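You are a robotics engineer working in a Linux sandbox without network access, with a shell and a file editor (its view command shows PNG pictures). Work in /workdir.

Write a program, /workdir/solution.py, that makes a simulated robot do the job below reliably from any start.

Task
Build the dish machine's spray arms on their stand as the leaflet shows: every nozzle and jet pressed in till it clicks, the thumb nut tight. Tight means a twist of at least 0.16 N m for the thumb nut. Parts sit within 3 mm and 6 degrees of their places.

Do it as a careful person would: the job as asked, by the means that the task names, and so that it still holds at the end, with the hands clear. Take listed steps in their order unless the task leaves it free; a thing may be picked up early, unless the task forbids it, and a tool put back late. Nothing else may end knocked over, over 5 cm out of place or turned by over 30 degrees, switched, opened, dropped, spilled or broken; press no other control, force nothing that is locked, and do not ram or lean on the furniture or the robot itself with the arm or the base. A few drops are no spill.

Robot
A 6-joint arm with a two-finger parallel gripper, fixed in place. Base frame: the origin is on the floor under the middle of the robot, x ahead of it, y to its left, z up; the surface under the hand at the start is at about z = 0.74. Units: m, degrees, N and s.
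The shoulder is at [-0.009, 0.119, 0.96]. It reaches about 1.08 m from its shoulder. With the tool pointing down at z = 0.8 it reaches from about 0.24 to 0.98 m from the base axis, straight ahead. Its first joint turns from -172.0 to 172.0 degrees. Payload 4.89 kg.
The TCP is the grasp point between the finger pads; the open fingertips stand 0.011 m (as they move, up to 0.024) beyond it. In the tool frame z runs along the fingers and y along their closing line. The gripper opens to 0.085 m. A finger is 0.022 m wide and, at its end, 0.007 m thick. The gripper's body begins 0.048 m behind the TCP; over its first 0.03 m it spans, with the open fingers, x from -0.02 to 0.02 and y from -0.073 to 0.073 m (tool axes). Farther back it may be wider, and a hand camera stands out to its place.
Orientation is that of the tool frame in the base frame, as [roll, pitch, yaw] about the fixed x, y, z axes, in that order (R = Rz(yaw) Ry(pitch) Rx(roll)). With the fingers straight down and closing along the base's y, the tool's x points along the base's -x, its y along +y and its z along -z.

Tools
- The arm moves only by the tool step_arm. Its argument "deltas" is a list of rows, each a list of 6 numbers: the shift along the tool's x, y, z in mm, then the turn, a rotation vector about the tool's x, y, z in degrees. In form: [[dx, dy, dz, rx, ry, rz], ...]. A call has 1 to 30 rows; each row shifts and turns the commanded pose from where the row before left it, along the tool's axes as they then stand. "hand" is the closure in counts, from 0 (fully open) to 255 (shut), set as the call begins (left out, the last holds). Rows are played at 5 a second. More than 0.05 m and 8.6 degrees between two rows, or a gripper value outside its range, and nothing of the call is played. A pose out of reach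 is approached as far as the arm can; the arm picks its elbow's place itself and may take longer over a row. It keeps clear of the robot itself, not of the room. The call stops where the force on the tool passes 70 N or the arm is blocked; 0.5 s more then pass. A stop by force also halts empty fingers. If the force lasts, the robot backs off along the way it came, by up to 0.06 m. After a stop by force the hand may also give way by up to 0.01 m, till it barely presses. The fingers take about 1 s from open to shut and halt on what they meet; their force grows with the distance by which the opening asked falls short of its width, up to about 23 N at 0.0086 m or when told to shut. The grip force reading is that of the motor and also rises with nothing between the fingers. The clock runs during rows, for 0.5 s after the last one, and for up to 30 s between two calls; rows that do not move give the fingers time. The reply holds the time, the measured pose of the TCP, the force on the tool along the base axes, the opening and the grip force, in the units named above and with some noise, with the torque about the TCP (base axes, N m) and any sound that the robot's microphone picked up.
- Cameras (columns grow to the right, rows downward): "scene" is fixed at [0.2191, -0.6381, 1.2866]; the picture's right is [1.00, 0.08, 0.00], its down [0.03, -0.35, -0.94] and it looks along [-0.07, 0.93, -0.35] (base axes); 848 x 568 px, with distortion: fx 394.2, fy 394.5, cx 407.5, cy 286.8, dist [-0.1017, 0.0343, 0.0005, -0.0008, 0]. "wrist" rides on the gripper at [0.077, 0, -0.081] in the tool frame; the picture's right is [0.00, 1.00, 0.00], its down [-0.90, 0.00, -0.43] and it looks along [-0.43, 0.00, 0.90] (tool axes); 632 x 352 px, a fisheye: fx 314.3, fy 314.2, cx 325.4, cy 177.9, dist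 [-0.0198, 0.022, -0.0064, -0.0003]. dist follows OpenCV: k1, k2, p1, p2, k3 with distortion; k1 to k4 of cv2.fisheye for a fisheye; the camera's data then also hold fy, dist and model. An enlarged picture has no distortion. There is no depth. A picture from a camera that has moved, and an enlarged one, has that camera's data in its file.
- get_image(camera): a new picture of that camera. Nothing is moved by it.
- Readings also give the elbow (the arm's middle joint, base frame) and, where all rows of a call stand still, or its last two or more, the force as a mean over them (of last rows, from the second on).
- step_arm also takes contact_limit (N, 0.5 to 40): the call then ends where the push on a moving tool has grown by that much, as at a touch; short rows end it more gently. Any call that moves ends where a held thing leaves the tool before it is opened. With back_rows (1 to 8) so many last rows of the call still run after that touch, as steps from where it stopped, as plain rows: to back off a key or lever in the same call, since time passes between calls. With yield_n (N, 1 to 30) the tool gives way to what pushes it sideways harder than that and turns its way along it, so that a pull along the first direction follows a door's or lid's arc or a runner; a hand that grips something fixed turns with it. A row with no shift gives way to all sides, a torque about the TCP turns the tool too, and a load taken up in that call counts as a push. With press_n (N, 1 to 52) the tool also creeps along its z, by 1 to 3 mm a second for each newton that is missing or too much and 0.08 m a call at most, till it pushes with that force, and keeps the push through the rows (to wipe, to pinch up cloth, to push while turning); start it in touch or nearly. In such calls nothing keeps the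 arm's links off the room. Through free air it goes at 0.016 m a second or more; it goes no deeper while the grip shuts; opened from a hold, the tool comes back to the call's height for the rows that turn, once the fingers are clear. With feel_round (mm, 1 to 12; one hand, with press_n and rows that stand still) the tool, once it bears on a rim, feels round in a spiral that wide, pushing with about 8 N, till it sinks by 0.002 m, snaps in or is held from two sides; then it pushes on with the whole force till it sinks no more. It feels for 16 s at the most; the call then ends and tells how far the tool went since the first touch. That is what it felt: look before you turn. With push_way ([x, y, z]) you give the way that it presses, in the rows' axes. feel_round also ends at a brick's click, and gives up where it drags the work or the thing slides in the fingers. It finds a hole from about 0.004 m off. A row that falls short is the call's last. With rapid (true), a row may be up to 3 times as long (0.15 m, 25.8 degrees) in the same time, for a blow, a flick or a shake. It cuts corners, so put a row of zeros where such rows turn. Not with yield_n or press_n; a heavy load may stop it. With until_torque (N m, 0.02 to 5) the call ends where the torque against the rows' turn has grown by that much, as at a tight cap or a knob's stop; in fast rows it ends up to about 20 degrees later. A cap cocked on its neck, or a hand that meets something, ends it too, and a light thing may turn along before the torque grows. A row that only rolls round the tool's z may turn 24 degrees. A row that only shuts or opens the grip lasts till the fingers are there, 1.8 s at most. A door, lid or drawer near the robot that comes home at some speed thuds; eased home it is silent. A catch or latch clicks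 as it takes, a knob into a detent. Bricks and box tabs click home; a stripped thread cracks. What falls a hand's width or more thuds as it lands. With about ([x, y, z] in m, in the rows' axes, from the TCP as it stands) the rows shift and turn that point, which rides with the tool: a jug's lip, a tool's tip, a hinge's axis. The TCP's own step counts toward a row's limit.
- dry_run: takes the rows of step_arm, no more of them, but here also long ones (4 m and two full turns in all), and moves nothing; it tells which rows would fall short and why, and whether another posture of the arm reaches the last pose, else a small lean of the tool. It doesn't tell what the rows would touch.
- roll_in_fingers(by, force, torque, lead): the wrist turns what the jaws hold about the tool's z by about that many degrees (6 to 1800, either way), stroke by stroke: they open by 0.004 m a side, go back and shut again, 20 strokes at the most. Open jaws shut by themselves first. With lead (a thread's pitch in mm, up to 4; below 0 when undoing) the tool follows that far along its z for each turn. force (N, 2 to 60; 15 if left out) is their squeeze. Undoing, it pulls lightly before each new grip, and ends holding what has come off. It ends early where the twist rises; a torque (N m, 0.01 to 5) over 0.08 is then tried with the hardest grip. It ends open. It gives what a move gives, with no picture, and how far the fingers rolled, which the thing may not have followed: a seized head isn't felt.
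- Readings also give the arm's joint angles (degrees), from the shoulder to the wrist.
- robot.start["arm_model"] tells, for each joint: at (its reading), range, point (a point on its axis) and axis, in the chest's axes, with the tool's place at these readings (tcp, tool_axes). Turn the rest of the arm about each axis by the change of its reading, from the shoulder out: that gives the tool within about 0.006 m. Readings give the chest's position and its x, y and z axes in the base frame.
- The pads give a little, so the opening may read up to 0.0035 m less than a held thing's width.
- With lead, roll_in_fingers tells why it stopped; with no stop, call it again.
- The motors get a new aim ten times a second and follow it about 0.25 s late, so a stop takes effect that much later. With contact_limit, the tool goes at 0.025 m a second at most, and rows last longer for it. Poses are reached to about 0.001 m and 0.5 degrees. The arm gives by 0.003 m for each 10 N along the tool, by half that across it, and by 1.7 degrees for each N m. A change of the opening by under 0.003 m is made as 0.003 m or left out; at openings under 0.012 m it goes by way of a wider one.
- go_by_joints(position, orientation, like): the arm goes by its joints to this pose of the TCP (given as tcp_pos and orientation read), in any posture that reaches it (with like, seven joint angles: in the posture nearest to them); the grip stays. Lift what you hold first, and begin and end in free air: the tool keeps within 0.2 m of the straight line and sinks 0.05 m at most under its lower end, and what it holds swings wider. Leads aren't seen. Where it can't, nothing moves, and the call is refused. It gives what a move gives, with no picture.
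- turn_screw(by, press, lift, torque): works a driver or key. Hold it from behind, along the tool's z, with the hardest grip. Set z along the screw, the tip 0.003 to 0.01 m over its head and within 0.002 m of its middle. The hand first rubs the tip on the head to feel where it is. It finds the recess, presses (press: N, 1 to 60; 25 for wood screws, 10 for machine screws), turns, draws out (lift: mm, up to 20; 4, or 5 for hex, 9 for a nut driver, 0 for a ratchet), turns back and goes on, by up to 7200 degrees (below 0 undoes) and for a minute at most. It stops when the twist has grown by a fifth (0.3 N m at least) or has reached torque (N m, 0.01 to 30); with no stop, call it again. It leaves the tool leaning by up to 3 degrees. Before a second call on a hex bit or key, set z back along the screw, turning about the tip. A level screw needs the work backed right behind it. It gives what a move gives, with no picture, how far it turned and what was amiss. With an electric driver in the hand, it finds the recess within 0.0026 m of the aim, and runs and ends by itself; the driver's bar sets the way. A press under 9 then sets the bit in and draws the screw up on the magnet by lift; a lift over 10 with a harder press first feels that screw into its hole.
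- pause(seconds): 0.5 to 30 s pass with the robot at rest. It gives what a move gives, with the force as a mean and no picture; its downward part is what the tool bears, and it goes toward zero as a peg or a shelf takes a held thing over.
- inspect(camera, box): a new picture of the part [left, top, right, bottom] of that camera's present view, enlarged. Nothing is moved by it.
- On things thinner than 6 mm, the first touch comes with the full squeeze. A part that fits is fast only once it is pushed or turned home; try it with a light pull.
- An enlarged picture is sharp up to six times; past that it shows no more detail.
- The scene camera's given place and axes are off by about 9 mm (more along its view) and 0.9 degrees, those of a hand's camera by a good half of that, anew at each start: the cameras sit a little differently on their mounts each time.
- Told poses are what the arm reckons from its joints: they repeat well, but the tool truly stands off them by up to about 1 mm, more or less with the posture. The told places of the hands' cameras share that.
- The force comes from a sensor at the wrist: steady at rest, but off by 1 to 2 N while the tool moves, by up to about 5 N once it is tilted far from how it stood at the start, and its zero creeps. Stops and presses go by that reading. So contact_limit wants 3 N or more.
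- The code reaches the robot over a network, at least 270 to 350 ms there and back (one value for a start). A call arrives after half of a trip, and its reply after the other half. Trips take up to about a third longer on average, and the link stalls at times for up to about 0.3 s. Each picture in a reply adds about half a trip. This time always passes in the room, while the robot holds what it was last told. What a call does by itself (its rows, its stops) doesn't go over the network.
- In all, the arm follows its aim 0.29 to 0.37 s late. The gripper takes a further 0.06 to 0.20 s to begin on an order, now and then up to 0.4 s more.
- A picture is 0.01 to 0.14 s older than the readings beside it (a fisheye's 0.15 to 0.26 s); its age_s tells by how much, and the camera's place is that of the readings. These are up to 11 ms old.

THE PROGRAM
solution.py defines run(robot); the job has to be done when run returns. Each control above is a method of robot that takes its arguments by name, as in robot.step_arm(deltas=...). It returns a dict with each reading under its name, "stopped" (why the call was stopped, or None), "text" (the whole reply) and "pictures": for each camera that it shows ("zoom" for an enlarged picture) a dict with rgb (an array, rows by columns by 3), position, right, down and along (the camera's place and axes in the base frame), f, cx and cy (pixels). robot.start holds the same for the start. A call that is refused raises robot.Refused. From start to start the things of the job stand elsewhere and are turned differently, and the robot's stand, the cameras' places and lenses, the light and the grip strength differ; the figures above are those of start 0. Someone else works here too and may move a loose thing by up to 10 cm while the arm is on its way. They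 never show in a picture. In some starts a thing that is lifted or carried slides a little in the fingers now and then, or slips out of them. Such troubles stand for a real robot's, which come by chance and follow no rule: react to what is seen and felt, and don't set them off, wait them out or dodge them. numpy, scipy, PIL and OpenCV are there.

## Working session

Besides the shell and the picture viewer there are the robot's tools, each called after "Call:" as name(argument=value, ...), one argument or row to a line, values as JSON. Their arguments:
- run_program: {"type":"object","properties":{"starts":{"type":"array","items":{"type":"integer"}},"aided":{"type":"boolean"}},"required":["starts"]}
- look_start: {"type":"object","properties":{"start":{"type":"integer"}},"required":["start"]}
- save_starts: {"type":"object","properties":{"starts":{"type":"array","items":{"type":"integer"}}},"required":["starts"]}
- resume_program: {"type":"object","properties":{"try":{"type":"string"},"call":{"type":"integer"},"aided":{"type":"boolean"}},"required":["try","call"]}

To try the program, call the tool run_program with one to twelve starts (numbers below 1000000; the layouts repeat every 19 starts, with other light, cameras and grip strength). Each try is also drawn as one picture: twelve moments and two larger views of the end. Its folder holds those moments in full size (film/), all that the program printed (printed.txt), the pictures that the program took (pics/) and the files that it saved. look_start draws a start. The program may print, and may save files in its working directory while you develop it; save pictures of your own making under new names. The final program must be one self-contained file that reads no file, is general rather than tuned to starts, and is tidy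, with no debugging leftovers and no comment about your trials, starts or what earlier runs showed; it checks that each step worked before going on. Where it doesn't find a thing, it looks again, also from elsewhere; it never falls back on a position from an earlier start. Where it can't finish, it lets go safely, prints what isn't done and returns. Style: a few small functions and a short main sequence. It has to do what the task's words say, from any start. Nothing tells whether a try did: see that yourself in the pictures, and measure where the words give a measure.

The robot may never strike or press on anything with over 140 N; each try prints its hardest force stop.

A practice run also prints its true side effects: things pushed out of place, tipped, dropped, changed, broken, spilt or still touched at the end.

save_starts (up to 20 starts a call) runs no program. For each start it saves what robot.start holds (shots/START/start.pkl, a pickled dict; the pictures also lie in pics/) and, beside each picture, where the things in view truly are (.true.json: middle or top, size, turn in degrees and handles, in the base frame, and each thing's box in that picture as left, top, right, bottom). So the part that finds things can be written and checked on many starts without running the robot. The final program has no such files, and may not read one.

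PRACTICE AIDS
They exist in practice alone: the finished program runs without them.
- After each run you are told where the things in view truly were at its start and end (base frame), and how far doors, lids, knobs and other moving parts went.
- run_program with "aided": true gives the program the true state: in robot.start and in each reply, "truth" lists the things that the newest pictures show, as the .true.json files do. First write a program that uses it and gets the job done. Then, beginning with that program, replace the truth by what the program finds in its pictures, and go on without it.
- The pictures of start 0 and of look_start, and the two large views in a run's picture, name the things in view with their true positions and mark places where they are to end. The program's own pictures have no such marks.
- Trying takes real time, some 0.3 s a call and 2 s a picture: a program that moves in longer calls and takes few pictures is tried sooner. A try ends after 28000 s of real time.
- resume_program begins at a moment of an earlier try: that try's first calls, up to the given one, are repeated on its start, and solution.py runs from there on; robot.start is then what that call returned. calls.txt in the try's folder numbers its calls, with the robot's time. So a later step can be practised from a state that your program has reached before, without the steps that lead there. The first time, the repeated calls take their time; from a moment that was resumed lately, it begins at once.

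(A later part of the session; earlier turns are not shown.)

```bash
cd /workdir && cat dev/src/35_bench.py dev/src/40_arm.py
```

```text
# ---------------------------------------------------------------- what is known of the bench

GOOD_MATCH = 0.45


class Relief:
    """The height of the highest thing over each cell of a patch."""

    def __init__(self, patch, things, ground):
        self.patch, self.heights, self.grown = patch, patch.blank() + ground, {}
        solids = [solid for thing in things for solid in thing.solids]
        for solid in sorted(solids, key=lambda solid: solid[:, 2].max()):
            fill(self.heights, patch.cells(solid), solid[:, 2].max())

    def near(self, points, margin):
        """The greatest height within the margin of each point."""
        if margin not in self.grown:
            self.grown[margin] = cv2.dilate(self.heights, disc(margin / self.patch.cell))
        return self.patch.read(self.grown[margin], points)

    def gap(self, points, margin):
        """How far the lowest of each row of points is above what lies within the margin."""
        return (points[..., 2] - self.near(points, margin)).min(-1)


class Bench:
    """The things on the bench and the lie of the bench itself."""

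    def __init__(self, stand):
        self.stand, self.level = stand.pose, stand.pose[2, 3]
        self.things = [stand, Thing(SPINDLE, stand.pose)]
        self.patch = Patch(stand.pose[:3, 3], 1000, 4)
        self.top = self.patch.blank() + 1
        self.ground = self.patch.blank() + self.level
        self.last_seen = {}

    def of(self, *kinds):
        return [thing for thing in self.things if thing.kind in kinds]

    def loose(self, *kinds):
        return [thing for thing in self.of(*kinds) if not thing.seated]

    def others(self, thing):
        return [other for other in self.things if other is not thing]

    def forget(self, thing):
        self.things.remove(thing)
        self.last_seen[thing.kind] = thing.middle

    def chart(self, views):
        """Maps the bench top and the large loose things on it."""
        self.things = [thing for thing in self.things if thing not in self.loose(BOARD, *ARMS)]
        wood = self.patch.wood(views, [], self.level)
        _, labels, stats, _ = cv2.connectedComponentsWithStats(cv2.erode((wood > 0.3).astype(np.uint8), disc(2)))
        cells = np.argwhere(np.isin(labels, 1 + np.flatnonzero(stats[1:, 4] > 0.15 * stats[1:, 4].max())))[:, ::-1]
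        self.top = self.patch.blank()
        fill(self.top, cells, 1)
        self.top = cv2.dilate(self.top, disc(2))
        points = self.patch.points(np.argwhere(self.top)[:, ::-1], 0)
        back = unit(points[np.argmin(dot(points, points))])
        for kind in (LEAFLET, BOARD, *ARMS):
            if not self.of(kind):
                headings = heading_of(back) + np.arange(-45, 46, 3) if kind is LEAFLET else range(0, 180, 3)
                found = find_large(views, kind, self.things, self.patch, self.level, headings)
                self.things += [found] if found else []
        self.fence(wood, back, (points @ back).min())

    def fence(self, wood, back, front):
        """Raises the ground over strange things, beside the bench and behind the leaflet, where the wall is."""
        cells = np.indices(wood.shape)[::-1].transpose(1, 2, 0)
        behind = self.patch.points(cells, 0) @ back
        wall = max([(solid @ back).max() for thing in self.of(LEAFLET) for solid in thing.solids], default=1000)
        known = cv2.dilate(self.patch.mask([solid for thing in self.things for solid in thing.solids]), disc(12))
        strange = cv2.morphologyEx((wood < 0) * self.top * (1 - known), cv2.MORPH_OPEN, disc(6)) > 0
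        strange &= behind > front + 100
        beside = (self.top == 0) & (behind > front + 60)
        self.ground = self.level + np.select([behind > wall + 20, beside, strange], [700, 80, 60]).astype(np.float32)

    def relief(self, things, around=None):
        """A coarse relief of the whole bench, or a fine one around a point."""
        if around is None:
            return Relief(self.patch, things, self.ground)
        return Relief(Patch(around, 140, 0.75), things, self.level)

    def guesses(self, view, kind, pixel):
        """The poses in which a part could rest on the bench or on something flat, and show at that pixel."""
        relief = self.relief(self.of(STAND, BOARD, *ARMS), view.on_level(pixel, self.level + 20))
        floors = {self.level} | {solid[:, 2].max() for thing in self.of(STAND, BOARD, *ARMS)
                                 for solid in thing.solids[:len(thing.kind.plate)]}
        found = {True: [], False: []}
        for floor, T in product(floors, resting_poses(kind)):
            seen = apply(T, kind.middle) if kind.tint else apply(T, Z * kind.height)
            place = view.on_level(pixel, floor + seen[2]) - seen
            if abs(relief.near(place, 0) - floor) < 0.5 or floor == self.level:
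                found[abs(relief.near(place, 0) - floor) < 0.5].append(shifted(T, place))
        return found[True] or found[False]

    def update(self, view):
        """Brings the small loose parts in line with what the view shows."""
        for thing in self.loose(*SMALL):
            self.confirm(view, thing)
        for kind in SMALL:
            self.discover(view, kind)

    def confirm(self, view, thing):
        """Measures a part anew if this view is about as sharp as any before, and forgets it if it is gone."""
        kind, sharpness = thing.kind, min(thing.view.scale(thing.middle), 2.5) if thing.view else 0
        if view.scale(thing.middle) < 0.8 * sharpness or not view.shows(view.project(thing.middle)):
            return
        hidden = view.cover(self.others(thing), thing.middle[2])
        stain = blobs(view, kind, hidden)
        if likeness(view, kind, thing.pose, stain, hidden)[1] < 0.5:
            return
        guesses = self.guesses(view, kind, view.project(apply(thing.pose, kind.middle if kind.tint else Z * 18)))
        quality, T = max(best_match(view, kind, [thing.pose], stain, hidden),
                         best_match(view, kind, guesses, stain, hidden), key=lambda result: result[0])
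        if quality < GOOD_MATCH:
            self.forget(thing)
        else:
            thing.pose, thing.view, thing.quality = T, view, quality

    def discover(self, view, kind):
        """Adds the parts of one kind that the view shows and that are not known."""
        alike = {SLEEVE: self.of(STAND, SPINDLE, *ORDER), NUT: self.of(STAND, SPINDLE, *ORDER)}.get(kind, self.of(kind))
        taken = view.hand | view.mask([solid for thing in alike + self.of(LEAFLET) for solid in thing.solids],
                                      2 * view.scale(view.on_level(view.size / 2, self.level)))
        stain = blobs(view, kind, taken)
        spots = thick_spots(view, kind, stain, self.level) if kind.tint else dark_holes(view, stain, self.level)
        for pixel in spots:
            place = view.on_level(pixel, self.level + 10)
            if not self.patch.read(self.top, place) or self.patch.read(self.ground, place) > self.level + 100:
                continue
            hidden = view.cover(self.things, self.level + 18) | (taken if kind is SLEEVE else False)
            quality, T = best_match(view, kind, self.guesses(view, kind, pixel), stain, hidden)
            found = Thing(kind, T, view=view, quality=quality)
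            apart = all(np.linalg.norm(found.middle - thing.middle) > 0.8 * kind.width for thing in self.of(kind))
            if quality > GOOD_MATCH and apart and likeness(view, kind, T, stain, hidden)[1] > 0.45:
                self.things.append(found)


# ---------------------------------------------------------------- the arm

class Kinematics:
    """Joint angles for tool poses, in the elbow-up posture that the arm starts in."""

    def __init__(self, start):
        model = start["arm_model"]
        points, axes, tcp = np.array(model["point"]) * 1000, np.array(model["axis"]), np.array(model["tcp"]) * 1000
        self.base = points[0] + np.array(start["chest position"]) * 1000
        self.offset = (points[5] - points[0]) @ axes[1]
        self.upper = np.linalg.norm(np.cross(points[3] - points[1], axes[1]))
        self.fore = np.linalg.norm(np.cross(points[4] - points[3], axes[1]))
        self.wrist, self.hand = (points[5] - tcp) @ axes[5], (tcp - points[5]) @ axes[6]
        self.ranges = np.delete(np.array(model["range"], float), 2, 0)
        self.ranges[2, 0], self.ranges[4] = 14, (25, 155)

    def solve(self, T):
        """The joint angles (NaN out of reach) and points along the wrist and the forearm."""
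        z = T[..., :3, 2]
        head = T[..., :3, 3] - self.hand * z - self.base
        with np.errstate(invalid="ignore"):
            yaw = np.radians(heading_of(head)) - np.arcsin(self.offset / np.linalg.norm(head[..., :2], axis=-1))
            ahead = np.stack([np.cos(yaw), np.sin(yaw), 0 * yaw], -1)
            left = np.cross(Z, ahead)
            link = unit(np.cross(z, left))
            knuckle = head - self.wrist * link
            out, up = dot(knuckle, ahead), knuckle[..., 2]
            elbow = np.arccos((out ** 2 + up ** 2 - self.upper ** 2 - self.fore ** 2) / (2 * self.upper * self.fore))
        shoulder = np.arctan2(out, up) - np.arctan2(self.fore * np.sin(elbow), self.upper + self.fore * np.cos(elbow))
        pitch = shoulder + elbow + np.arctan2(link[..., 2], dot(link, ahead))
        roll = np.arctan2(dot(np.cross(T[..., :3, 0], link), z), -dot(link, T[..., :3, 0]))
        joints = np.degrees(np.stack([yaw, shoulder, elbow, pitch, np.arccos(dot(z, left)), roll], -1))
        bend = self.upper * (np.sin(shoulder)[..., None] * ahead + np.cos(shoulder)[..., None] * Z)
        inner = knuckle - self.offset * left
        links = [head + 60 * z, head, knuckle, knuckle - 65 * left, inner, 0.75 * inner + 0.25 * bend,
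                 0.5 * (inner + bend)]
        return joints, np.nan_to_num(np.stack(links, -2)) + self.base

    def slack(self, joints):
        """The degrees left to the nearest end of a joint's range; negative out of reach."""
        room = np.minimum(joints - self.ranges[:, 0], self.ranges[:, 1] - joints).min(-1)
        return np.nan_to_num(room, nan=-1.0)

    @staticmethod
    def rotation(joints):
        yaw, shoulder, elbow, pitch, side, roll = np.moveaxis(joints, -1, 0)
        return (turn(Z, yaw) @ turn(Y, shoulder + elbow - pitch) @ turn(X, 90 - side)
                @ np.diag([-1.0, 1, -1]) @ turn(Z, roll))


class Arm:
    """Moves the tool to poses and keeps the newest readings."""

    def __init__(self, robot):
        self.robot, self.reading, self.heard = robot, robot.start, []
        self.kinematics = Kinematics(robot.start)
        self.camera = Camera(robot.start, self.pose)
        self.aim = self.pose

    @property
    def pose(self):
        rotation = Rotation.from_euler("xyz", self.reading["orientation"], degrees=True).as_matrix()
        return pose(np.array(self.reading["tcp_pos"]) * 1000, rotation)

    @property
    def joints(self):
        return np.delete(self.reading["joint angles"], 2)

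    @property
    def opening(self):
        return float(np.clip(self.reading["gripper_width"] * 1000, 0, FULL_OPENING))

    def call(self, control, **arguments):
        """Runs one control of the robot; returns why it stopped early, if it did."""
        try:
            self.reading = getattr(self.robot, control)(**arguments)
        except self.robot.Refused as refusal:
            raise Trouble(f"{control} was refused: {refusal}") from refusal
        self.heard += re.findall(r"heard: (.*)", self.reading["text"])
        self.aim = self.pose
        return self.reading["stopped"]

    def follow(self, poses, opening=None, **options):
        """Plays one row for each pose; returns why it stopped early, if it did."""
        poses = np.array([self.aim, *poses])
        steps = inverse(poses[:-1]) @ poses[1:]
        rows = np.c_[steps[:, :3, 3], Rotation.from_matrix(steps[:, :3, :3]).as_rotvec(degrees=True)].tolist()
        if opening is not None:
            options["hand"] = int(round(255 * (1 - opening / FULL_OPENING)))
        for first in range(0, len(rows), 30):
            stopped = self.call("step_arm", deltas=rows[first:first + 30], **options)
            if stopped:
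                return stopped
        self.aim = poses[-1]
        return None

    def line(self, start, goal, stride=40.0):
        """Poses from start to goal: the TCP goes straight and the joints turn the tool evenly."""
        first, last = self.kinematics.solve(np.array([start, goal]))[0]
        if np.isnan([first, last]).any():
            raise Trouble("a pose is out of reach")
        way = goal[:3, 3] - start[:3, 3]
        rotations = self.kinematics.rotation(np.linspace(first, last, 13))
        fastest = Rotation.from_matrix(np.swapaxes(rotations[:-1], 1, 2) @ rotations[1:]).magnitude().max()
        count = int(max(np.linalg.norm(way), np.degrees(fastest) * 12 * 5) / stride) + 1
        share = np.arange(1, count + 1)[:, None] / count
        return list(pose(start[:3, 3] + share * way, self.kinematics.rotation(first + share * (last - first))))

    def land(self, poses, opening=None):
        """Follows poses through free air and ends with a short row, as that is tracked most closely."""
        goal = poses[-1]
        stopped = self.follow([*poses[:-1], shifted(goal, 3 * Z), goal, goal], opening)
        if stopped or np.linalg.norm(self.pose[:3, 3] - goal[:3, 3]) > 8:
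            self.aim = self.pose
            raise Trouble(f"the arm did not get there ({stopped})")
        self.aim = between(goal, self.pose, 0.5)

    def move(self, goal, opening=None):
        self.land(self.line(self.aim, goal), opening)

    def descend(self, goal, limit=6):
        """Lowers the tool to the goal by feel; returns by how many mm it ends above it."""
        count = int(np.linalg.norm(goal[:3, 3] - self.aim[:3, 3]) / 4) + 1
        self.follow([between(self.aim, goal, (i + 1) / count) for i in range(count)], contact_limit=limit)
        return self.pose[2, 3] - goal[2, 3]

    def push(self, force, poses=None, **options):
        """Pushes straight down, standing still or through the poses."""
        down = self.aim[:3, :3].T @ -Z
        self.follow(poses or [self.aim] * 6, press_n=force, push_way=down.tolist(), **options)

    def lift(self, height, opening=None):
        """Goes straight up from wherever the arm was last sent, which after a push is below where it is."""
        count = int(height / 20) + 1
        self.follow([shifted(self.aim, height * min((i + 1) / count, 1) * Z) for i in range(count + 1)], opening)
        self.aim = self.pose

    def set_opening(self, opening):
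        self.follow([self.aim] * (2 + int(abs(opening - self.opening) / 17)), opening)

    def picture(self, target, half_width):
        frame = self.camera.box_around(self.pose, target, half_width)
        return View(self.robot.inspect(camera="wrist", box=frame)["pictures"]["zoom"], self.camera, self.opening)
```

```bash
cd /workdir && cat dev/src/50_plan.py dev/src/55_grip.py
```

```text
# ---------------------------------------------------------------- planning

LINK_RADIUS = 50
BODY_SKIN = skin(BODY_BOXES, 13)
HOVER = 45
STEEPEST_LEAN = 72


@lru_cache
def finger_skin(opening, shut, spacing):
    return skin(finger_boxes(opening, shut), spacing)


def hand_skin(opening):
    return np.vstack([BODY_SKIN, finger_skin(round(opening), 0, 13)])


def in_batches(measure, tools):
    return np.concatenate([np.zeros(0)] + [measure(tools[i:i + 300].astype(np.float32))
                                           for i in range(0, len(tools), 300)])


def lean_of(tools):
    return angle_between(tools[..., :3, 2], -Z)


def turn_between(tools, other):
    traces = np.sum(tools[..., :3, :3] * other[:3, :3], axis=(-1, -2))
    return np.degrees(np.arccos(np.clip((traces - 1) / 2, -1, 1)))


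class Planner:
    """Judges tool poses against what is known of the bench."""

    def __init__(self, kinematics, bench):
        self.kinematics, self.bench = kinematics, bench

    def slack(self, tools):
        """The degrees left in the joints' ranges; negative out of reach or near the robot's own column."""
        joints, links = self.kinematics.solve(tools)
        apart = np.linalg.norm(links[..., :4, :2] - self.kinematics.base[:2], axis=-1).min(-1) > 230
        return np.where(apart, self.kinematics.slack(joints), -1.0)

    def strain(self, tools, headroom):
        """A cost for poses that are awkward there or that much higher up; infinite out of reach."""
        slack = np.minimum(self.slack(tools), self.slack(shifted(tools, headroom * Z)))
        cost = np.maximum(20 - slack, 0) / 4 + np.maximum(lean_of(tools) - 45, 0) / 8
        return np.where((slack > 3) & (lean_of(tools) < STEEPEST_LEAN), cost, np.inf)

    def rise(self, tools, points, relief, margin):
        """How far each pose must rise for the arm's links and these points of the tool to keep a margin."""
        def measure(batch):
            links = relief.gap(self.kinematics.solve(batch)[1], LINK_RADIUS + margin) - LINK_RADIUS
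            return margin - np.minimum(relief.gap(apply(batch, points), margin), links)
        return in_batches(measure, tools)

    def airspace(self):
        """The relief to travel over: nowhere lower than a loose part that may have been put there."""
        relief = self.bench.relief(self.bench.things)
        relief.heights = np.maximum(relief.heights, self.bench.level + 28)
        return relief

    def way(self, line, points):
        """Lifts a close-set line of poses over what is under it; returns the poses to play."""
        line = np.array(line)
        needed = line[:, 2, 3] + np.maximum(self.rise(line, points, self.airspace(), 14), 0)
        steps = np.abs(np.subtract.outer(np.arange(len(line)), np.arange(len(line))))
        lifted = line.copy()
        lifted[:, 2, 3] = (needed - 12 * np.maximum(steps - 2, 0)).max(1)
        if np.isnan(self.kinematics.solve(lifted)[0]).any():
            raise Trouble("no clear way is within reach")
        end = shifted(line[-1], (needed[-1] - line[-1, 2, 3]) * Z)
        poses = [line[0]]
        for target in [lifted[0], *lifted[:-1:2], lifted[-1], lifted[-1], end]:
            count = int(np.linalg.norm(target[:3, 3] - poses[-1][:3, 3]) / 46) + 1
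            poses += [between(poses[-1], target, (i + 1) / count) for i in range(count)]
        return poses[1:]

    def viewpoint(self, target, distance, slant, camera, joints, rng):
        """A clear pose from which the camera sees the target at about that slant from straight down."""
        headings, leans, gazes = grid(np.arange(-150, 151, 30), (-25, -10, 5, 20, 35), (3, 14, 25))
        headings = headings + heading_of(target)
        rays = aimed(target, headings, leans + gazes)[:, :3, 2]
        tools = aimed(target - distance * rays, headings, leans) @ pose(-camera.on_tool[:3, 3])
        relief = self.airspace()
        clear = (self.slack(tools) > 8) & (self.rise(tools, hand_skin(FULL_OPENING), relief, 14) <= 0)
        if not clear.any():
            raise Trouble("there is no clear viewpoint")
        sight = target - np.arange(56, 160, 8)[:, None] * rays[:, None]
        effort = np.abs(self.kinematics.solve(tools)[0] - joints).max(1)
        cost = np.abs(np.abs(leans + gazes) - slant) + effort / 8 + 40 * (relief.gap(sight, 14) < 0)
        return tools[np.argmin(np.where(clear, cost + rng.uniform(0, 5, len(cost)), np.inf))]


class Site:
    """The surroundings of a place where the fingers have to work."""

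    def __init__(self, planner, things, around):
        self.planner, self.coarse = planner, planner.bench.relief(things)
        self.fine = planner.bench.relief(things, around)

    def finger_rise(self, tools, opening, shut, margin):
        points = finger_skin(opening, shut, 4)
        return 1.0 - in_batches(lambda batch: self.fine.gap(apply(batch, points), margin), tools)

    def body_rise(self, tools):
        return self.planner.rise(tools, BODY_SKIN, self.coarse, 7)


class Berth(Site):
    """A place for a part, with the poses that the part may take there."""

    def __init__(self, planner, things, kind, poses, headroom=HOVER, short=0.5, steepest=STEEPEST_LEAN):
        super().__init__(planner, things, apply(poses[0], kind.middle))
        self.kind, self.poses, self.headroom, self.short, self.steepest = kind, poses, headroom, short, steepest

    def tools(self, held):
        """The tool poses that put a part so held in the berth. A round part may be taken to face any way."""
        if self.kind.faces != 2:
            held = held @ flat_pose((0, 0, 0), heading_of(held[1, :3]) - 90)
        tools = self.poses @ inverse(held)
        return tools[lean_of(tools) < self.steepest]

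    def best(self, held, near=None):
        """The cost of the best of those tool poses, that pose, and how far above it the hand has to stop."""
        tools = self.tools(held)
        cost = self.planner.strain(tools, self.headroom) + 3 * (tools[:, 2, 0] < -0.2)
        tools, cost = tools[np.isfinite(cost)], cost[np.isfinite(cost)]
        if not len(tools):
            return np.inf, None, 0
        width = self.kind.width
        short, roomy = (np.maximum(self.finger_rise(tools, width + 8, width, margin), 0) for margin in (1.5, 4))
        cost += short / 2 + 3 * (roomy > short) + (0 if near is None else turn_between(tools, near) / 60)
        cost[(short > self.short) | (self.body_rise(tools) > short)] = np.inf
        return cost.min(), tools[cost.argmin()], short[cost.argmin()]


def pad_cover(kind, held):
    """The mm of a part's side that lie between the pads, for each of its poses in the tool's frame."""
    along = np.arange(-84, 85, 6) if kind in ARMS else [0]
    x, z = grid(along, np.arange(kind.band[0] + 0.25, kind.band[1], 0.5))
    points = apply(held, np.c_[x, 0 * x, z]).reshape(len(held), len(along), len(z) // len(along), 3)
    inside = (np.abs(points[..., 0]) < PAD_HALF - 1) & (points[..., 2] < fingertip(kind.width) - 0.5)
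    return inside.sum(-1).max(-1) / 2


def upward(tools):
    """The steepest way up along the pads."""
    return unit(Z - tools[:, 2:3, 1] * tools[:, :3, 1])


def rough_grips(thing):
    """Tool poses that pinch a part's sides from every direction and reach as deep as is of use."""
    kind, up = thing.kind, thing.pose[2, :3]
    length = kind.band[1] - kind.band[0]
    if abs(up[2]) < 0.7:
        spins, shifts, depth = heading_of(up) + np.array([0, 180]), np.arange(-24, 25, 1.5), kind.width / 2
    else:
        spins = np.arange(0, 360, 360 / kind.faces) if kind.faces else heading_of(up) + np.arange(0, 360, 15)
        shifts, depth = np.arange(-2, 3) * 4, min(length, 16) - length / 2
    spin, slant, shift = grid(spins, np.arange(-180, 180, 7.5), np.arange(-60, 61, 10) if kind in ARMS else shifts)
    tools = thing.pose @ aimed(kind.middle, spin, slant)
    tools = shifted(tools, shift[:, None] * np.cross(tools[:, :3, 1], upward(tools)) - depth * upward(tools))
    return tools[lean_of(tools) < 55] @ pose(-fingertip(kind.width) * Z)


def grip_cost(thing, tools):
    """Prefers grips that cover much of the part near its middle, with the camera looking along its axis."""
    kind, held = thing.kind, inverse(tools) @ thing.pose
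    cover, middle = pad_cover(kind, held), apply(held, kind.middle)
    cost = np.maximum(min(kind.band[1] - kind.band[0] - 3, 12) - cover, 0) + np.abs(middle[:, 0]) / 8
    if kind in PLUGS:
        corners = apply(inverse(held), box((-PAD_HALF, PAD_HALF), (0,), (fingertip(kind.width),)))
        cost += np.maximum(kind.band[0] - corners[..., 2].min(1) - 2, 0) / 2
    elif kind in ORDER:
        slant = np.degrees(np.arctan2(held[:, 0, 2], np.abs(held[:, 2, 2])))
        cost += np.abs(slant - (0 if kind is NUT else 30)) / 8
    return np.where(cover >= 3.5, cost, np.inf)


@dataclass
class Grip:
    tool: np.ndarray
    opening: float
    cost: float


def clear_grips(planner, things, thing, near=None):
    """The grips on a part that touch nothing else, best first."""
    site, width = Site(planner, [other for other in things if other is not thing], thing.middle), thing.kind.width
    site.coarse, grips = planner.bench.relief(things), []
    rough = rough_grips(thing)
    rough = rough[np.isfinite(planner.strain(rough, HOVER))]
    for room, margin, penalty in ((5, 3, 0), (3, 1.5, 3)):
        rise = site.finger_rise(rough, width + 2 * room, width, margin)
        tools = shifted(rough, upward(rough) * (np.maximum(rise, 0) / upward(rough)[:, 2])[:, None])[rise < 25]
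        cost = grip_cost(thing, tools) + planner.strain(tools, HOVER) + penalty
        cost += 0 if near is None else turn_between(tools, near) / 6
        tools, cost = tools[np.isfinite(cost)], cost[np.isfinite(cost)]
        clear = (site.body_rise(tools) <= 0) & (site.finger_rise(tools, width + 2 * room, width, margin) < 0.3)
        grips += [Grip(tool, width + 2 * room, value) for tool, value in zip(tools[clear], cost[clear])]
    return sorted(grips, key=lambda grip: grip.cost)


def choose_grip(grips, thing, berth):
    """The best of the grips with which the part can also be put in the berth; None if there is none."""
    best, least = None, np.inf
    for grip in islice((grip for grip in grips if len(berth.tools(inverse(grip.tool) @ thing.pose))), 200):
        if grip.cost < least - 1:
            cost = grip.cost + berth.best(inverse(grip.tool) @ thing.pose)[0]
            if cost < least:
                best, least = Grip(grip.tool, grip.opening, cost), cost
    return best


def seats(bench, kind):
    """The poses in which the things of one kind are to end."""
    carrier = PLUGS.get(kind, kind)
    base = bench.stand @ flat_pose(carrier.seat * Z, 90 if carrier is RINSE_ARM else 0)
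    if kind not in PLUGS:
        return [base]
    return [base @ pose((x, 0, kind.seat - carrier.seat)) for x in sorted(carrier.holes, key=abs)]


def built_before(bench, kind):
    """The things that will be on the stand when the turn of this kind comes."""
    return [Thing(earlier, seat, True) for earlier in ORDER[:ORDER.index(kind)] for seat in seats(bench, earlier)]


def seat_berth(planner, things, kind, seat):
    poses = seat @ flat_pose((0, 0, 0), np.arange(0, 360, 180 if kind in ARMS else 15))
    if kind in PLUGS:
        return Berth(planner, things, kind, poses, short=5)
    if kind is SLEEVE:
        poses = np.vstack([poses, poses @ pose(kind.height * Z, turn(X, 180))])
    return Berth(planner, things, kind, poses, SPINDLE.height - kind.seat + HOVER, steepest=6 if kind is NUT else 50)


def spare_berths(planner, things, thing):
    """Free places on the bench, best first, where a part can be laid so that it is then easy to grip."""
    bench, kind = planner.bench, thing.kind
    lying = kind in PLUGS or (kind is SLEEVE and abs(thing.axis[2]) < 0.7)
    rests = pose(Z * kind.width / 2, turn(Y, 90) @ turn(Z, [0, 180])) if lying else pose(kind.middle)[None]
    rests = flat_pose((0, 0, 0), np.arange(0, 360, 20))[:, None] @ rests @ pose(-kind.middle)
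    relief = bench.relief(things + built_before(bench, NUT))
    relief.heights[bench.top == 0] += 50
    spots = bench.patch.points(np.argwhere(bench.top[::6, ::6])[:, ::-1] * 6, bench.level)
    cost = np.linalg.norm(spots - thing.middle, axis=1) / 100 + np.abs(np.linalg.norm(spots[:, :2], axis=1) - 660) / 50
    cost += sum(2 * (relief.near(spots, margin) > bench.level + 1) for margin in (56, 72, 96))
    cost[relief.near(spots, 40) > bench.level + 1] = np.inf
    for _ in range(12):
        spot = spots[cost.argmin()]
        if np.isinf(cost.min()):
            return
        cost[np.linalg.norm(spots - spot, axis=1) < 70] = np.inf
        poses = shifted(rests, spot).reshape(-1, 4, 4)
        later = poses[:, None] @ aimed(kind.middle, [0, 180], -50 if lying else -30) @ pose(-fingertip(kind.width) * Z)
        later = later[np.arange(len(poses)), lean_of(later).argmin(1)]
        easy = (planner.strain(later, HOVER) < 1) & (planner.rise(shifted(later, 12 * Z), BODY_SKIN, relief, 14) <= 0)
        easy &= relief.near(apply(poses, skin(kind.solids, 10)), 24).max(1) < bench.level + 1
        if easy.any():
            yield Berth(planner, things, kind, poses[easy])
```

```bash
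cd /workdir && cat dev/src/60_job.py dev/src/70_handle.py
```

```text
# ---------------------------------------------------------------- looking around

class Worker:
    """The arm at the bench: it knows what is there and what it holds, and finds its own way."""

    def __init__(self, robot):
        self.arm, self.rng = Arm(robot), np.random.default_rng(0)
        self.bench = self.planner = self.held = None

    def travel(self, goal, opening=None):
        """Goes to the goal, or to the lowest pose above it that is well clear of everything."""
        points = [hand_skin(max(self.arm.opening, opening or 0))]
        if self.held:
            points.append(apply(self.held.pose, skin(self.held.kind.solids, 10)))
        line = [self.arm.aim, *self.arm.line(self.arm.aim, goal, stride=20)]
        self.arm.land(self.planner.way(line, np.vstack(points)), opening)

    def holds(self):
        width = self.held.kind.width if self.held else np.inf
        return width - 4.5 < self.arm.opening < width + 2.5

    def check_hold(self):
        if not self.holds():
            raise Trouble(f"the {self.held.kind.name} is not in the fingers")

    def view(self, target, distance, half_width, slant):
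        """A picture of a place from a clear viewpoint."""
        arm = self.arm
        self.travel(self.planner.viewpoint(target, distance, slant, arm.camera, arm.joints, self.rng), FULL_OPENING)
        return arm.picture(target, half_width)

    def look(self, target, distance=240, half_width=110, slant=12):
        """Takes a picture of a place and notes the small parts that it shows."""
        view = self.view(target, distance, half_width, slant)
        self.bench.update(view)
        return view


def high_pose(heading):
    """A pose well above the bench from which the camera looks out along a heading."""
    return aimed(turn(Z, heading) @ X * 540 + Z * (BENCH_LEVEL + 400), heading, 12)


def from_above(arm, heading, radii, half_width):
    """Pictures of places along a heading, taken from high up; none if the arm cannot turn that far."""
    try:
        arm.move(high_pose(heading), FULL_OPENING)
    except Trouble:
        return []
    return [arm.picture(turn(Z, heading) @ X * radius + Z * BENCH_LEVEL, half_width) for radius in radii]


def find_stand(arm):
    views = [arm.picture(apply(arm.pose, 350 * Z), 450)]
    ahead = heading_of(arm.pose[:3, 3])
    for heading in (None, 0, 40, -40, 75, -75):
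        if heading is not None:
            views += from_above(arm, heading + ahead / 4, [600], 500)
        arm.camera.balance(views)
        stand = find_large(views[-1:], STAND, [], Patch(views[-1].tool[:3, 3], 700, 4), BENCH_LEVEL)
        if stand:
            return stand
    raise Trouble("the stand was not found")


def touch_level(arm, stand):
    """The height of the bench, from a light touch on the tip of the spindle."""
    tip = apply(stand.pose, Z * (SPINDLE.height + fingertip(0)))
    arm.move(aimed(tip + 60 * Z, heading_of(tip), 0), 0)
    arm.move(shifted(arm.aim, -45 * Z))
    short = arm.descend(shifted(arm.aim, -25 * Z), limit=4)
    level = arm.pose[2, 3] - fingertip(0) - SPINDLE.height
    arm.lift(80)
    if short < 3:
        raise Trouble("the spindle is not where the pictures put it")
    return level


def calibrate(arm, stand):
    """Views the stand from several sides and solves for its pose and the camera's mount together."""
    target, views = stand.pose[:3, 3] + 30 * Z, []
    for heading, lean, gaze, distance in ((140, 0, 18, 330), (70, -15, 5, 300), (0, 25, 5, 350),
                                          (-140, -10, 10, 330), (-70, 10, 20, 330), (0, -20, 25, 290)):
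        heading += heading_of(target)
        eye = target - distance * aimed(target, heading, lean + gaze)[:3, 2]
        arm.move(aimed(eye, heading, lean) @ pose(-arm.camera.on_tool[:3, 3]), FULL_OPENING)
        views.append(arm.picture(target, 190))
    hidden, heading = [view.hand for view in views], heading_of(stand.pose[:3, 0])
    stand.pose, support = fit(views, STAND, flat_pose([*stand.pose[:2, 3], BENCH_LEVEL], heading), (15, 2, 0.1, 3),
                              (24, 20, 16, 12, 12, 8, 5, 3, 2), hidden, calibrate=True)
    if support < 0.5:
        raise Trouble("the stand could not be measured")
    guess = flat_pose([*stand.pose[:2, 3], touch_level(arm, stand)], heading_of(stand.pose[:3, 0]))
    stand.pose, _ = fit(views, STAND, guess, (2, 0.01, 0.002, 1), (3, 2, 2, 1, 1), hidden, calibrate=True)
    return views


def sweep(worker, views=()):
    """Maps the whole bench from above."""
    bench, views = worker.bench, list(views)
    headings = heading_of(bench.stand[:3, 3]) + np.arange(-2, 3) * 26 + worker.rng.uniform(-6, 6)
    worker.travel(high_pose(heading_of(worker.arm.pose[:3, 3])), FULL_OPENING)
    for heading in headings:
        views += from_above(worker.arm, heading, (520, 860), 290)
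    bench.chart(views)
    for view in views:
        bench.update(view)


def survey(worker):
    """Finds the stand, calibrates the camera on it and maps the bench."""
    stand = find_stand(worker.arm)
    views = calibrate(worker.arm, stand)
    worker.bench = Bench(stand)
    worker.planner = Planner(worker.arm.kinematics, worker.bench)
    sweep(worker, views)


def search(worker, kind):
    """Looks for a loose part of that kind: where one was last seen, from above, and then all over."""
    bench = worker.bench
    last = np.r_[bench.last_seen.get(kind, bench.stand[:3, 3])[:2], bench.level + 10]
    spots = bench.patch.points(np.argwhere(bench.top[10::45, 10::45])[:, ::-1] * 45 + 10, bench.level + 10)
    spots = sorted(spots, key=lambda spot: np.linalg.norm(spot - last))
    looks = [(last, 330, 190, slant) for slant in (10, 45, 45)] + [None] + [(spot, 280, 150, 30) for spot in spots]
    for look in [None] * 3 if kind in ARMS else looks:
        if bench.loose(kind):
            return
        with suppress(Trouble):
            worker.look(*look) if look else sweep(worker)
    if not bench.loose(kind):
        raise Trouble(f"no loose {kind.name} was found")


def examine(worker, thing):
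    """Looks closely at a part before it is gripped; returns the picture."""
    bench = worker.bench
    if thing.kind in ARMS:
        view = worker.look(thing.middle, 370, 270)
        found = find_large([view], thing.kind, bench.others(thing), Patch(thing.middle, 340, 3), bench.level)
        if found:
            thing.pose = found.pose
            return view
    else:
        for _ in range(3):
            view = worker.look(thing.middle)
            if thing not in bench.things or thing.view is view:
                break
        if thing in bench.things and thing.view is view:
            return view
    if thing in bench.things:
        bench.forget(thing)
    raise Trouble(f"the {thing.kind.name} is no longer there")


# ---------------------------------------------------------------- handling one part

DETENT = 5.0
THREAD_LEAD = 1.5
NUT_TORQUE = 0.3


def measure_again(worker, thing, first):
    """Measures a part in a picture from where the hand is, together with an earlier view of it."""
    kind, others = thing.kind, worker.bench.others(thing)
    views = [first, worker.arm.picture(thing.middle, 170 if kind in ARMS else 45)]
    hidden = [view.cover(others, thing.middle[2]) for view in views]
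    doubt = (2, 0.1, 0.05, 1) if kind in ARMS else (2, 0.5, 1 if kind is NUT else 8, 8)
    if fit(views[1:], kind, thing.pose, doubt, (3, 2, 1.2), hidden[1:])[1] < 0.35:
        raise Trouble(f"the {kind.name} is not where it was")
    thing.pose, _ = fit(views, kind, thing.pose, doubt, (3, 2, 1.2, 1), hidden)


def measure_in_hand(worker):
    """Finds how the part sits between the fingers, also if it has slid there; returns the picture."""
    arm, held, kind = worker.arm, worker.held, worker.held.kind
    worker.check_hold()
    view = arm.picture(apply(arm.pose, held.middle), 120 if kind in ARMS else 45)
    closing, fits = view.tool[:3, 1], []
    for slide, tilt in [(0, 0), *product((-6, 0, 6), (-15, 0, 15))]:
        guess = pose(held.middle + slide * unit(X + 0.76 * Z), turn(Y, tilt)) @ shifted(held.pose, -held.middle)
        fits.append(fit([view], kind, view.tool @ guess, (2, 1, 1, 4), (4, 3, 2, 1.2, 0.8), up=closing))
        if fits[0][1] > 0.55:
            break
    T, held.quality = max(fits, key=lambda result: result[1])
    if held.quality < 0.3:
        raise Trouble(f"the {kind.name} does not sit well in the fingers")
    held.pose = inverse(view.tool) @ T
    return view


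def take(worker, thing, berth, grip, view):
    """Grips a part that the view has just shown, in a way that suits the berth, and lifts it."""
    arm, kind = worker.arm, thing.kind
    worker.travel(shifted(grip.tool, HOVER * Z), FULL_OPENING)
    measure_again(worker, thing, view)
    grip = choose_grip(clear_grips(worker.planner, worker.bench.things, thing, near=grip.tool), thing, berth)
    if not grip:
        raise Trouble(f"there is no room to grip the {kind.name}")
    worker.travel(shifted(grip.tool, 25 * Z), grip.opening)
    if arm.descend(grip.tool) > 3:
        raise Trouble(f"the fingers met something over the {kind.name}")
    arm.set_opening(0)
    held = inverse(arm.pose) @ thing.pose
    worker.held = Thing(kind, shifted(held, -apply(held, kind.middle)[1] * Y))
    worker.bench.forget(thing)
    worker.check_hold()
    arm.lift(30)
    measure_in_hand(worker)


def aim_for(worker, berth):
    """The tool pose that puts the held part in the berth, and how far above it the hand has to stop."""
    cost, tool, short = berth.best(worker.held.pose, near=worker.arm.pose)
    if np.isinf(cost):
        raise Trouble(f"the {berth.kind.name} cannot be put down the way it is held")
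    return tool, short


def let_go(worker):
    """Opens the fingers a little and lifts them clear."""
    worker.arm.set_opening(min(worker.arm.opening + 9, FULL_OPENING))
    worker.held = None
    worker.arm.lift(30)


def lay_down(worker, berth):
    """Sets the held part down on the bench, and notes where it is then."""
    arm = worker.arm
    worker.travel(aim_for(worker, berth)[0])
    measure_in_hand(worker)
    tool, _ = aim_for(worker, berth)
    worker.travel(tool)
    if arm.descend(shifted(tool, -3 * Z), limit=4) > 9:
        raise Trouble(f"something is in the way under the {berth.kind.name}")
    worker.check_hold()
    worker.bench.things.append(Thing(berth.kind, tool @ worker.held.pose))
    let_go(worker)


def seat_shift(worker, view, kind):
    """How far the picture shows the seat to be from where it is taken to be, seen from this posture."""
    bench = worker.bench
    anchor = bench.of(PLUGS.get(kind, STAND))[0]
    hidden = view.cover(bench.others(anchor) + [Thing(kind, view.tool @ worker.held.pose)], anchor.pose[2, 3])
    T, support = fit([view], anchor.kind, anchor.pose, (1.5, 0.1, 0.02, 0.02), (2.5, 1.5, 1), [hidden])
    return (T - anchor.pose)[:3, 3] * [1, 1, 0] * (support > 0.4)


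def work_in(worker, tool, enough):
    """Lowers the held part toward its seat and feels for the way where it sticks; True if it gets low enough."""
    arm, kind = worker.arm, worker.held.kind
    for _ in range(3):
        short = arm.descend(tool)
        worker.check_hold()
        if short < enough:
            return True
        centre = apply(arm.pose, worker.held.middle)
        if kind in ARMS and short < 18:
            arm.push(7, [pose(centre, turn(Z, angle)) @ shifted(arm.aim, -centre)
                         for angle in 1.8 * np.sin(np.linspace(0, 2 * np.pi, 25))])
        else:
            arm.push(9, feel_round=4)
        reached = arm.pose
        if reached[2, 3] - tool[2, 3] < enough:
            return True
        if reached[2, 3] - tool[2, 3] > short - 1.5:
            return False
        tool = shifted(reached, (tool - reached)[2, 3] * Z)
    return False


def insert(worker, berth):
    """Puts the held part over its seat and lowers it there."""
    arm, kind = worker.arm, berth.kind
    entry = kind.band[0] if kind in PLUGS else SPINDLE.height - kind.seat
    for _ in range(3):
        worker.travel(shifted(aim_for(worker, berth)[0], (entry + 20) * Z))
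        shift = seat_shift(worker, measure_in_hand(worker), kind)
        tool, short = aim_for(worker, berth)
        if turn_between(tool, arm.pose) > 10:
            continue
        arm.move(shifted(tool, shift + (entry + 5) * Z))
        depth, enough = (max(short, 2), DETENT + 2.2) if kind in PLUGS else (-1, entry - 1.5 if kind is NUT else 4)
        if work_in(worker, shifted(tool, shift + depth * Z), enough - depth):
            return let_go(worker)
        arm.lift(max(tool[2, 3] + entry + 20 - arm.pose[2, 3], 20))
    raise Trouble(f"the {kind.name} would not go in")


def height_over_seat(worker, kind, seat):
    """Looks for a part on a seat; returns how many mm above home it is, or None if there is none."""
    bench, middle = worker.bench, apply(seat, kind.middle)
    view = worker.view(middle, *((330, 200) if kind in ARMS else (200, 50)), slant=40)
    hidden, results = view.cover(bench.things, middle[2] + 3), []
    for height in (0, 4, 8, 13):
        T, quality = fit([view], kind, shifted(seat, height * Z), (1, 3, 1, 0.5 if kind in ARMS else 25),
                         (3, 2, 1.2), [hidden])
        if kind.tint:
            quality *= likeness(view, kind, T, blobs(view, kind, hidden), hidden)[0]
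        results.append((quality * (np.linalg.norm((T - seat)[:2, 3]) < 3), (T - seat)[2, 3]))
    quality, height = max(results)
    return height if quality > 0.4 else None


def reach_from_above(worker, place, opening, headings):
    """Brings the hand, pointing straight down, over a place on the stand; returns the pose to go down to."""
    tools = aimed(place + fingertip(opening) * Z, headings, 0)
    site = Site(worker.planner, worker.bench.things, place)
    cost = worker.planner.strain(tools, HOVER) + turn_between(tools, worker.arm.pose) / 60
    cost[np.maximum(site.finger_rise(tools, opening, opening, 3), site.body_rise(tools)) > 0] = np.inf
    if np.isinf(cost.min()):
        raise Trouble("there is no room for the hand")
    worker.travel(tools[cost.argmin()], opening)
    return tools[cost.argmin()]


def press_home(worker, kind, seat):
    """Pushes a nozzle or jet with the shut fingertips until it has clicked."""
    arm = worker.arm
    tool = reach_from_above(worker, apply(seat, kind.height * Z), 0, np.arange(0, 360, 15))
    arm.heard.clear()
    if not -1.5 < arm.descend(shifted(tool, -3 * Z), limit=4) - 3 < DETENT + 3:
        raise Trouble(f"no {kind.name} stands in the hole")
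    for force in (20, 28, 38):
        arm.push(force)
        home = arm.pose[2, 3] - tool[2, 3] < 1.8
        if home and arm.heard:
            break
    arm.lift(50)
    if not home:
        raise Trouble(f"the {kind.name} did not click home")


def tighten(worker, seat, height):
    """Screws the nut down until it takes the torque."""
    arm = worker.arm
    place = apply(seat, (height + 4) * Z)
    tool = reach_from_above(worker, place, NUT.width + 12, np.arange(0, 360, 15))
    if arm.descend(tool) > 3:
        raise Trouble("the fingers met something over the thumb nut")
    for _ in range(5):
        arm.call("roll_in_fingers", by=1800, force=15, torque=NUT_TORQUE, lead=THREAD_LEAD)
        print(arm.reading["text"][-420:])
        if "torque" in (arm.reading["stopped"] or ""):
            break
    arm.lift(50)


# ---------------------------------------------------------------- the job

def set_aside(worker, thing, view):
    """Moves a part that the view has just shown to a free place where it is easy to grip."""
    planner, bench = worker.planner, worker.bench
    grips = clear_grips(planner, bench.things, thing)
    for berth in spare_berths(planner, bench.others(thing), thing) if grips else ():
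        grip = choose_grip(grips, thing, berth)
        if grip:
            take(worker, thing, berth, grip, view)
            return lay_down(worker, berth)
    raise Trouble(f"there is no room to grip the {thing.kind.name}")


def recover(worker):
    """After a step has failed: gets the hand clear and empty, and notes where a lost part may be."""
    arm, bench = worker.arm, worker.bench
    if worker.held and not worker.holds():
        bench.last_seen[worker.held.kind] = apply(arm.pose, worker.held.middle)
        arm.set_opening(max(arm.opening, worker.held.kind.width) + 6)
        worker.held = None
    arm.lift(30)
    if worker.held:
        carried = Thing(worker.held.kind, arm.pose @ worker.held.pose)
        for berth in spare_berths(worker.planner, bench.things, carried):
            with suppress(Trouble):
                return lay_down(worker, berth)
            if not worker.holds():
                return recover(worker)


def is_in_the_way(worker, thing):
    """Whether a part would be hard to see or to grip once the things before it are on the stand."""
    bench = worker.bench
    built = built_before(bench, thing.kind)
    if bench.relief(built).near(thing.middle, 110) < bench.level + 40:
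        return False
    grips = clear_grips(worker.planner, bench.of(STAND, SPINDLE, BOARD, LEAFLET) + built, thing)
    return not grips or grips[0].cost > 6 or bench.relief(built).near(thing.middle, 24) > bench.level + 40


def clear_the_stand(worker):
    """Moves the parts aside that the arms would come to lie over."""
    for _ in range(24):
        waiting = [thing for thing in worker.bench.loose(*SMALL) if thing.tries < 2 and is_in_the_way(worker, thing)]
        if not waiting:
            return
        thing = min(waiting, key=lambda thing: thing.tries)
        thing.tries += 1
        try:
            set_aside(worker, thing, examine(worker, thing))
        except Trouble as trouble:
            print(trouble)
            recover(worker)


def deliver(worker, kind, seat):
    """Brings a loose part of that kind to the seat, by way of a better place on the bench if need be."""
    planner, bench = worker.planner, worker.bench

    def plan(thing):
        berth = seat_berth(planner, bench.others(thing), kind, seat)
        return berth, choose_grip(clear_grips(planner, bench.things, thing), thing, berth)

    for _ in range(3):
        search(worker, kind)
        thing = min(bench.loose(kind), key=lambda thing: getattr(plan(thing)[1], "cost", 30) + 10 * thing.tries)
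        thing.tries += 1
        view = examine(worker, thing)
        berth, grip = plan(thing)
        if grip and grip.cost < 12:
            take(worker, thing, berth, grip, view)
            return insert(worker, berth)
        set_aside(worker, thing, view)
    raise Trouble(f"the {kind.name} could not be brought to its place")


def install(worker, kind, seat):
    """Seats one part and makes it fast, checking each step and trying again where one fails."""
    height = None
    for attempt in range(10):
        try:
            if attempt % 3 == 2:
                sweep(worker)
            if attempt:
                height = height_over_seat(worker, kind, seat)
            if height is None:
                deliver(worker, kind, seat)
                height = height_over_seat(worker, kind, seat)
            if height is None:
                raise Trouble(f"the {kind.name} is not on its seat")
            if kind in PLUGS:
                press_home(worker, kind, seat)
            elif kind is NUT:
                tighten(worker, seat, height)
            elif height > 2.5:
                raise Trouble(f"the {kind.name} is not down on its seat")
            worker.bench.things.append(Thing(kind, seat, seated=True))
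            return
        except Trouble as trouble:
            print(trouble)
            recover(worker)
    raise Trouble(f"the {kind.name} could not be fitted")


def run(robot):
    worker = Worker(robot)
    try:
        survey(worker)
        clear_the_stand(worker)
        for kind in ORDER:
            for seat in seats(worker.bench, kind):
                install(worker, kind, seat)
    except Trouble as trouble:
        print(f"Not finished: {trouble}.")
```

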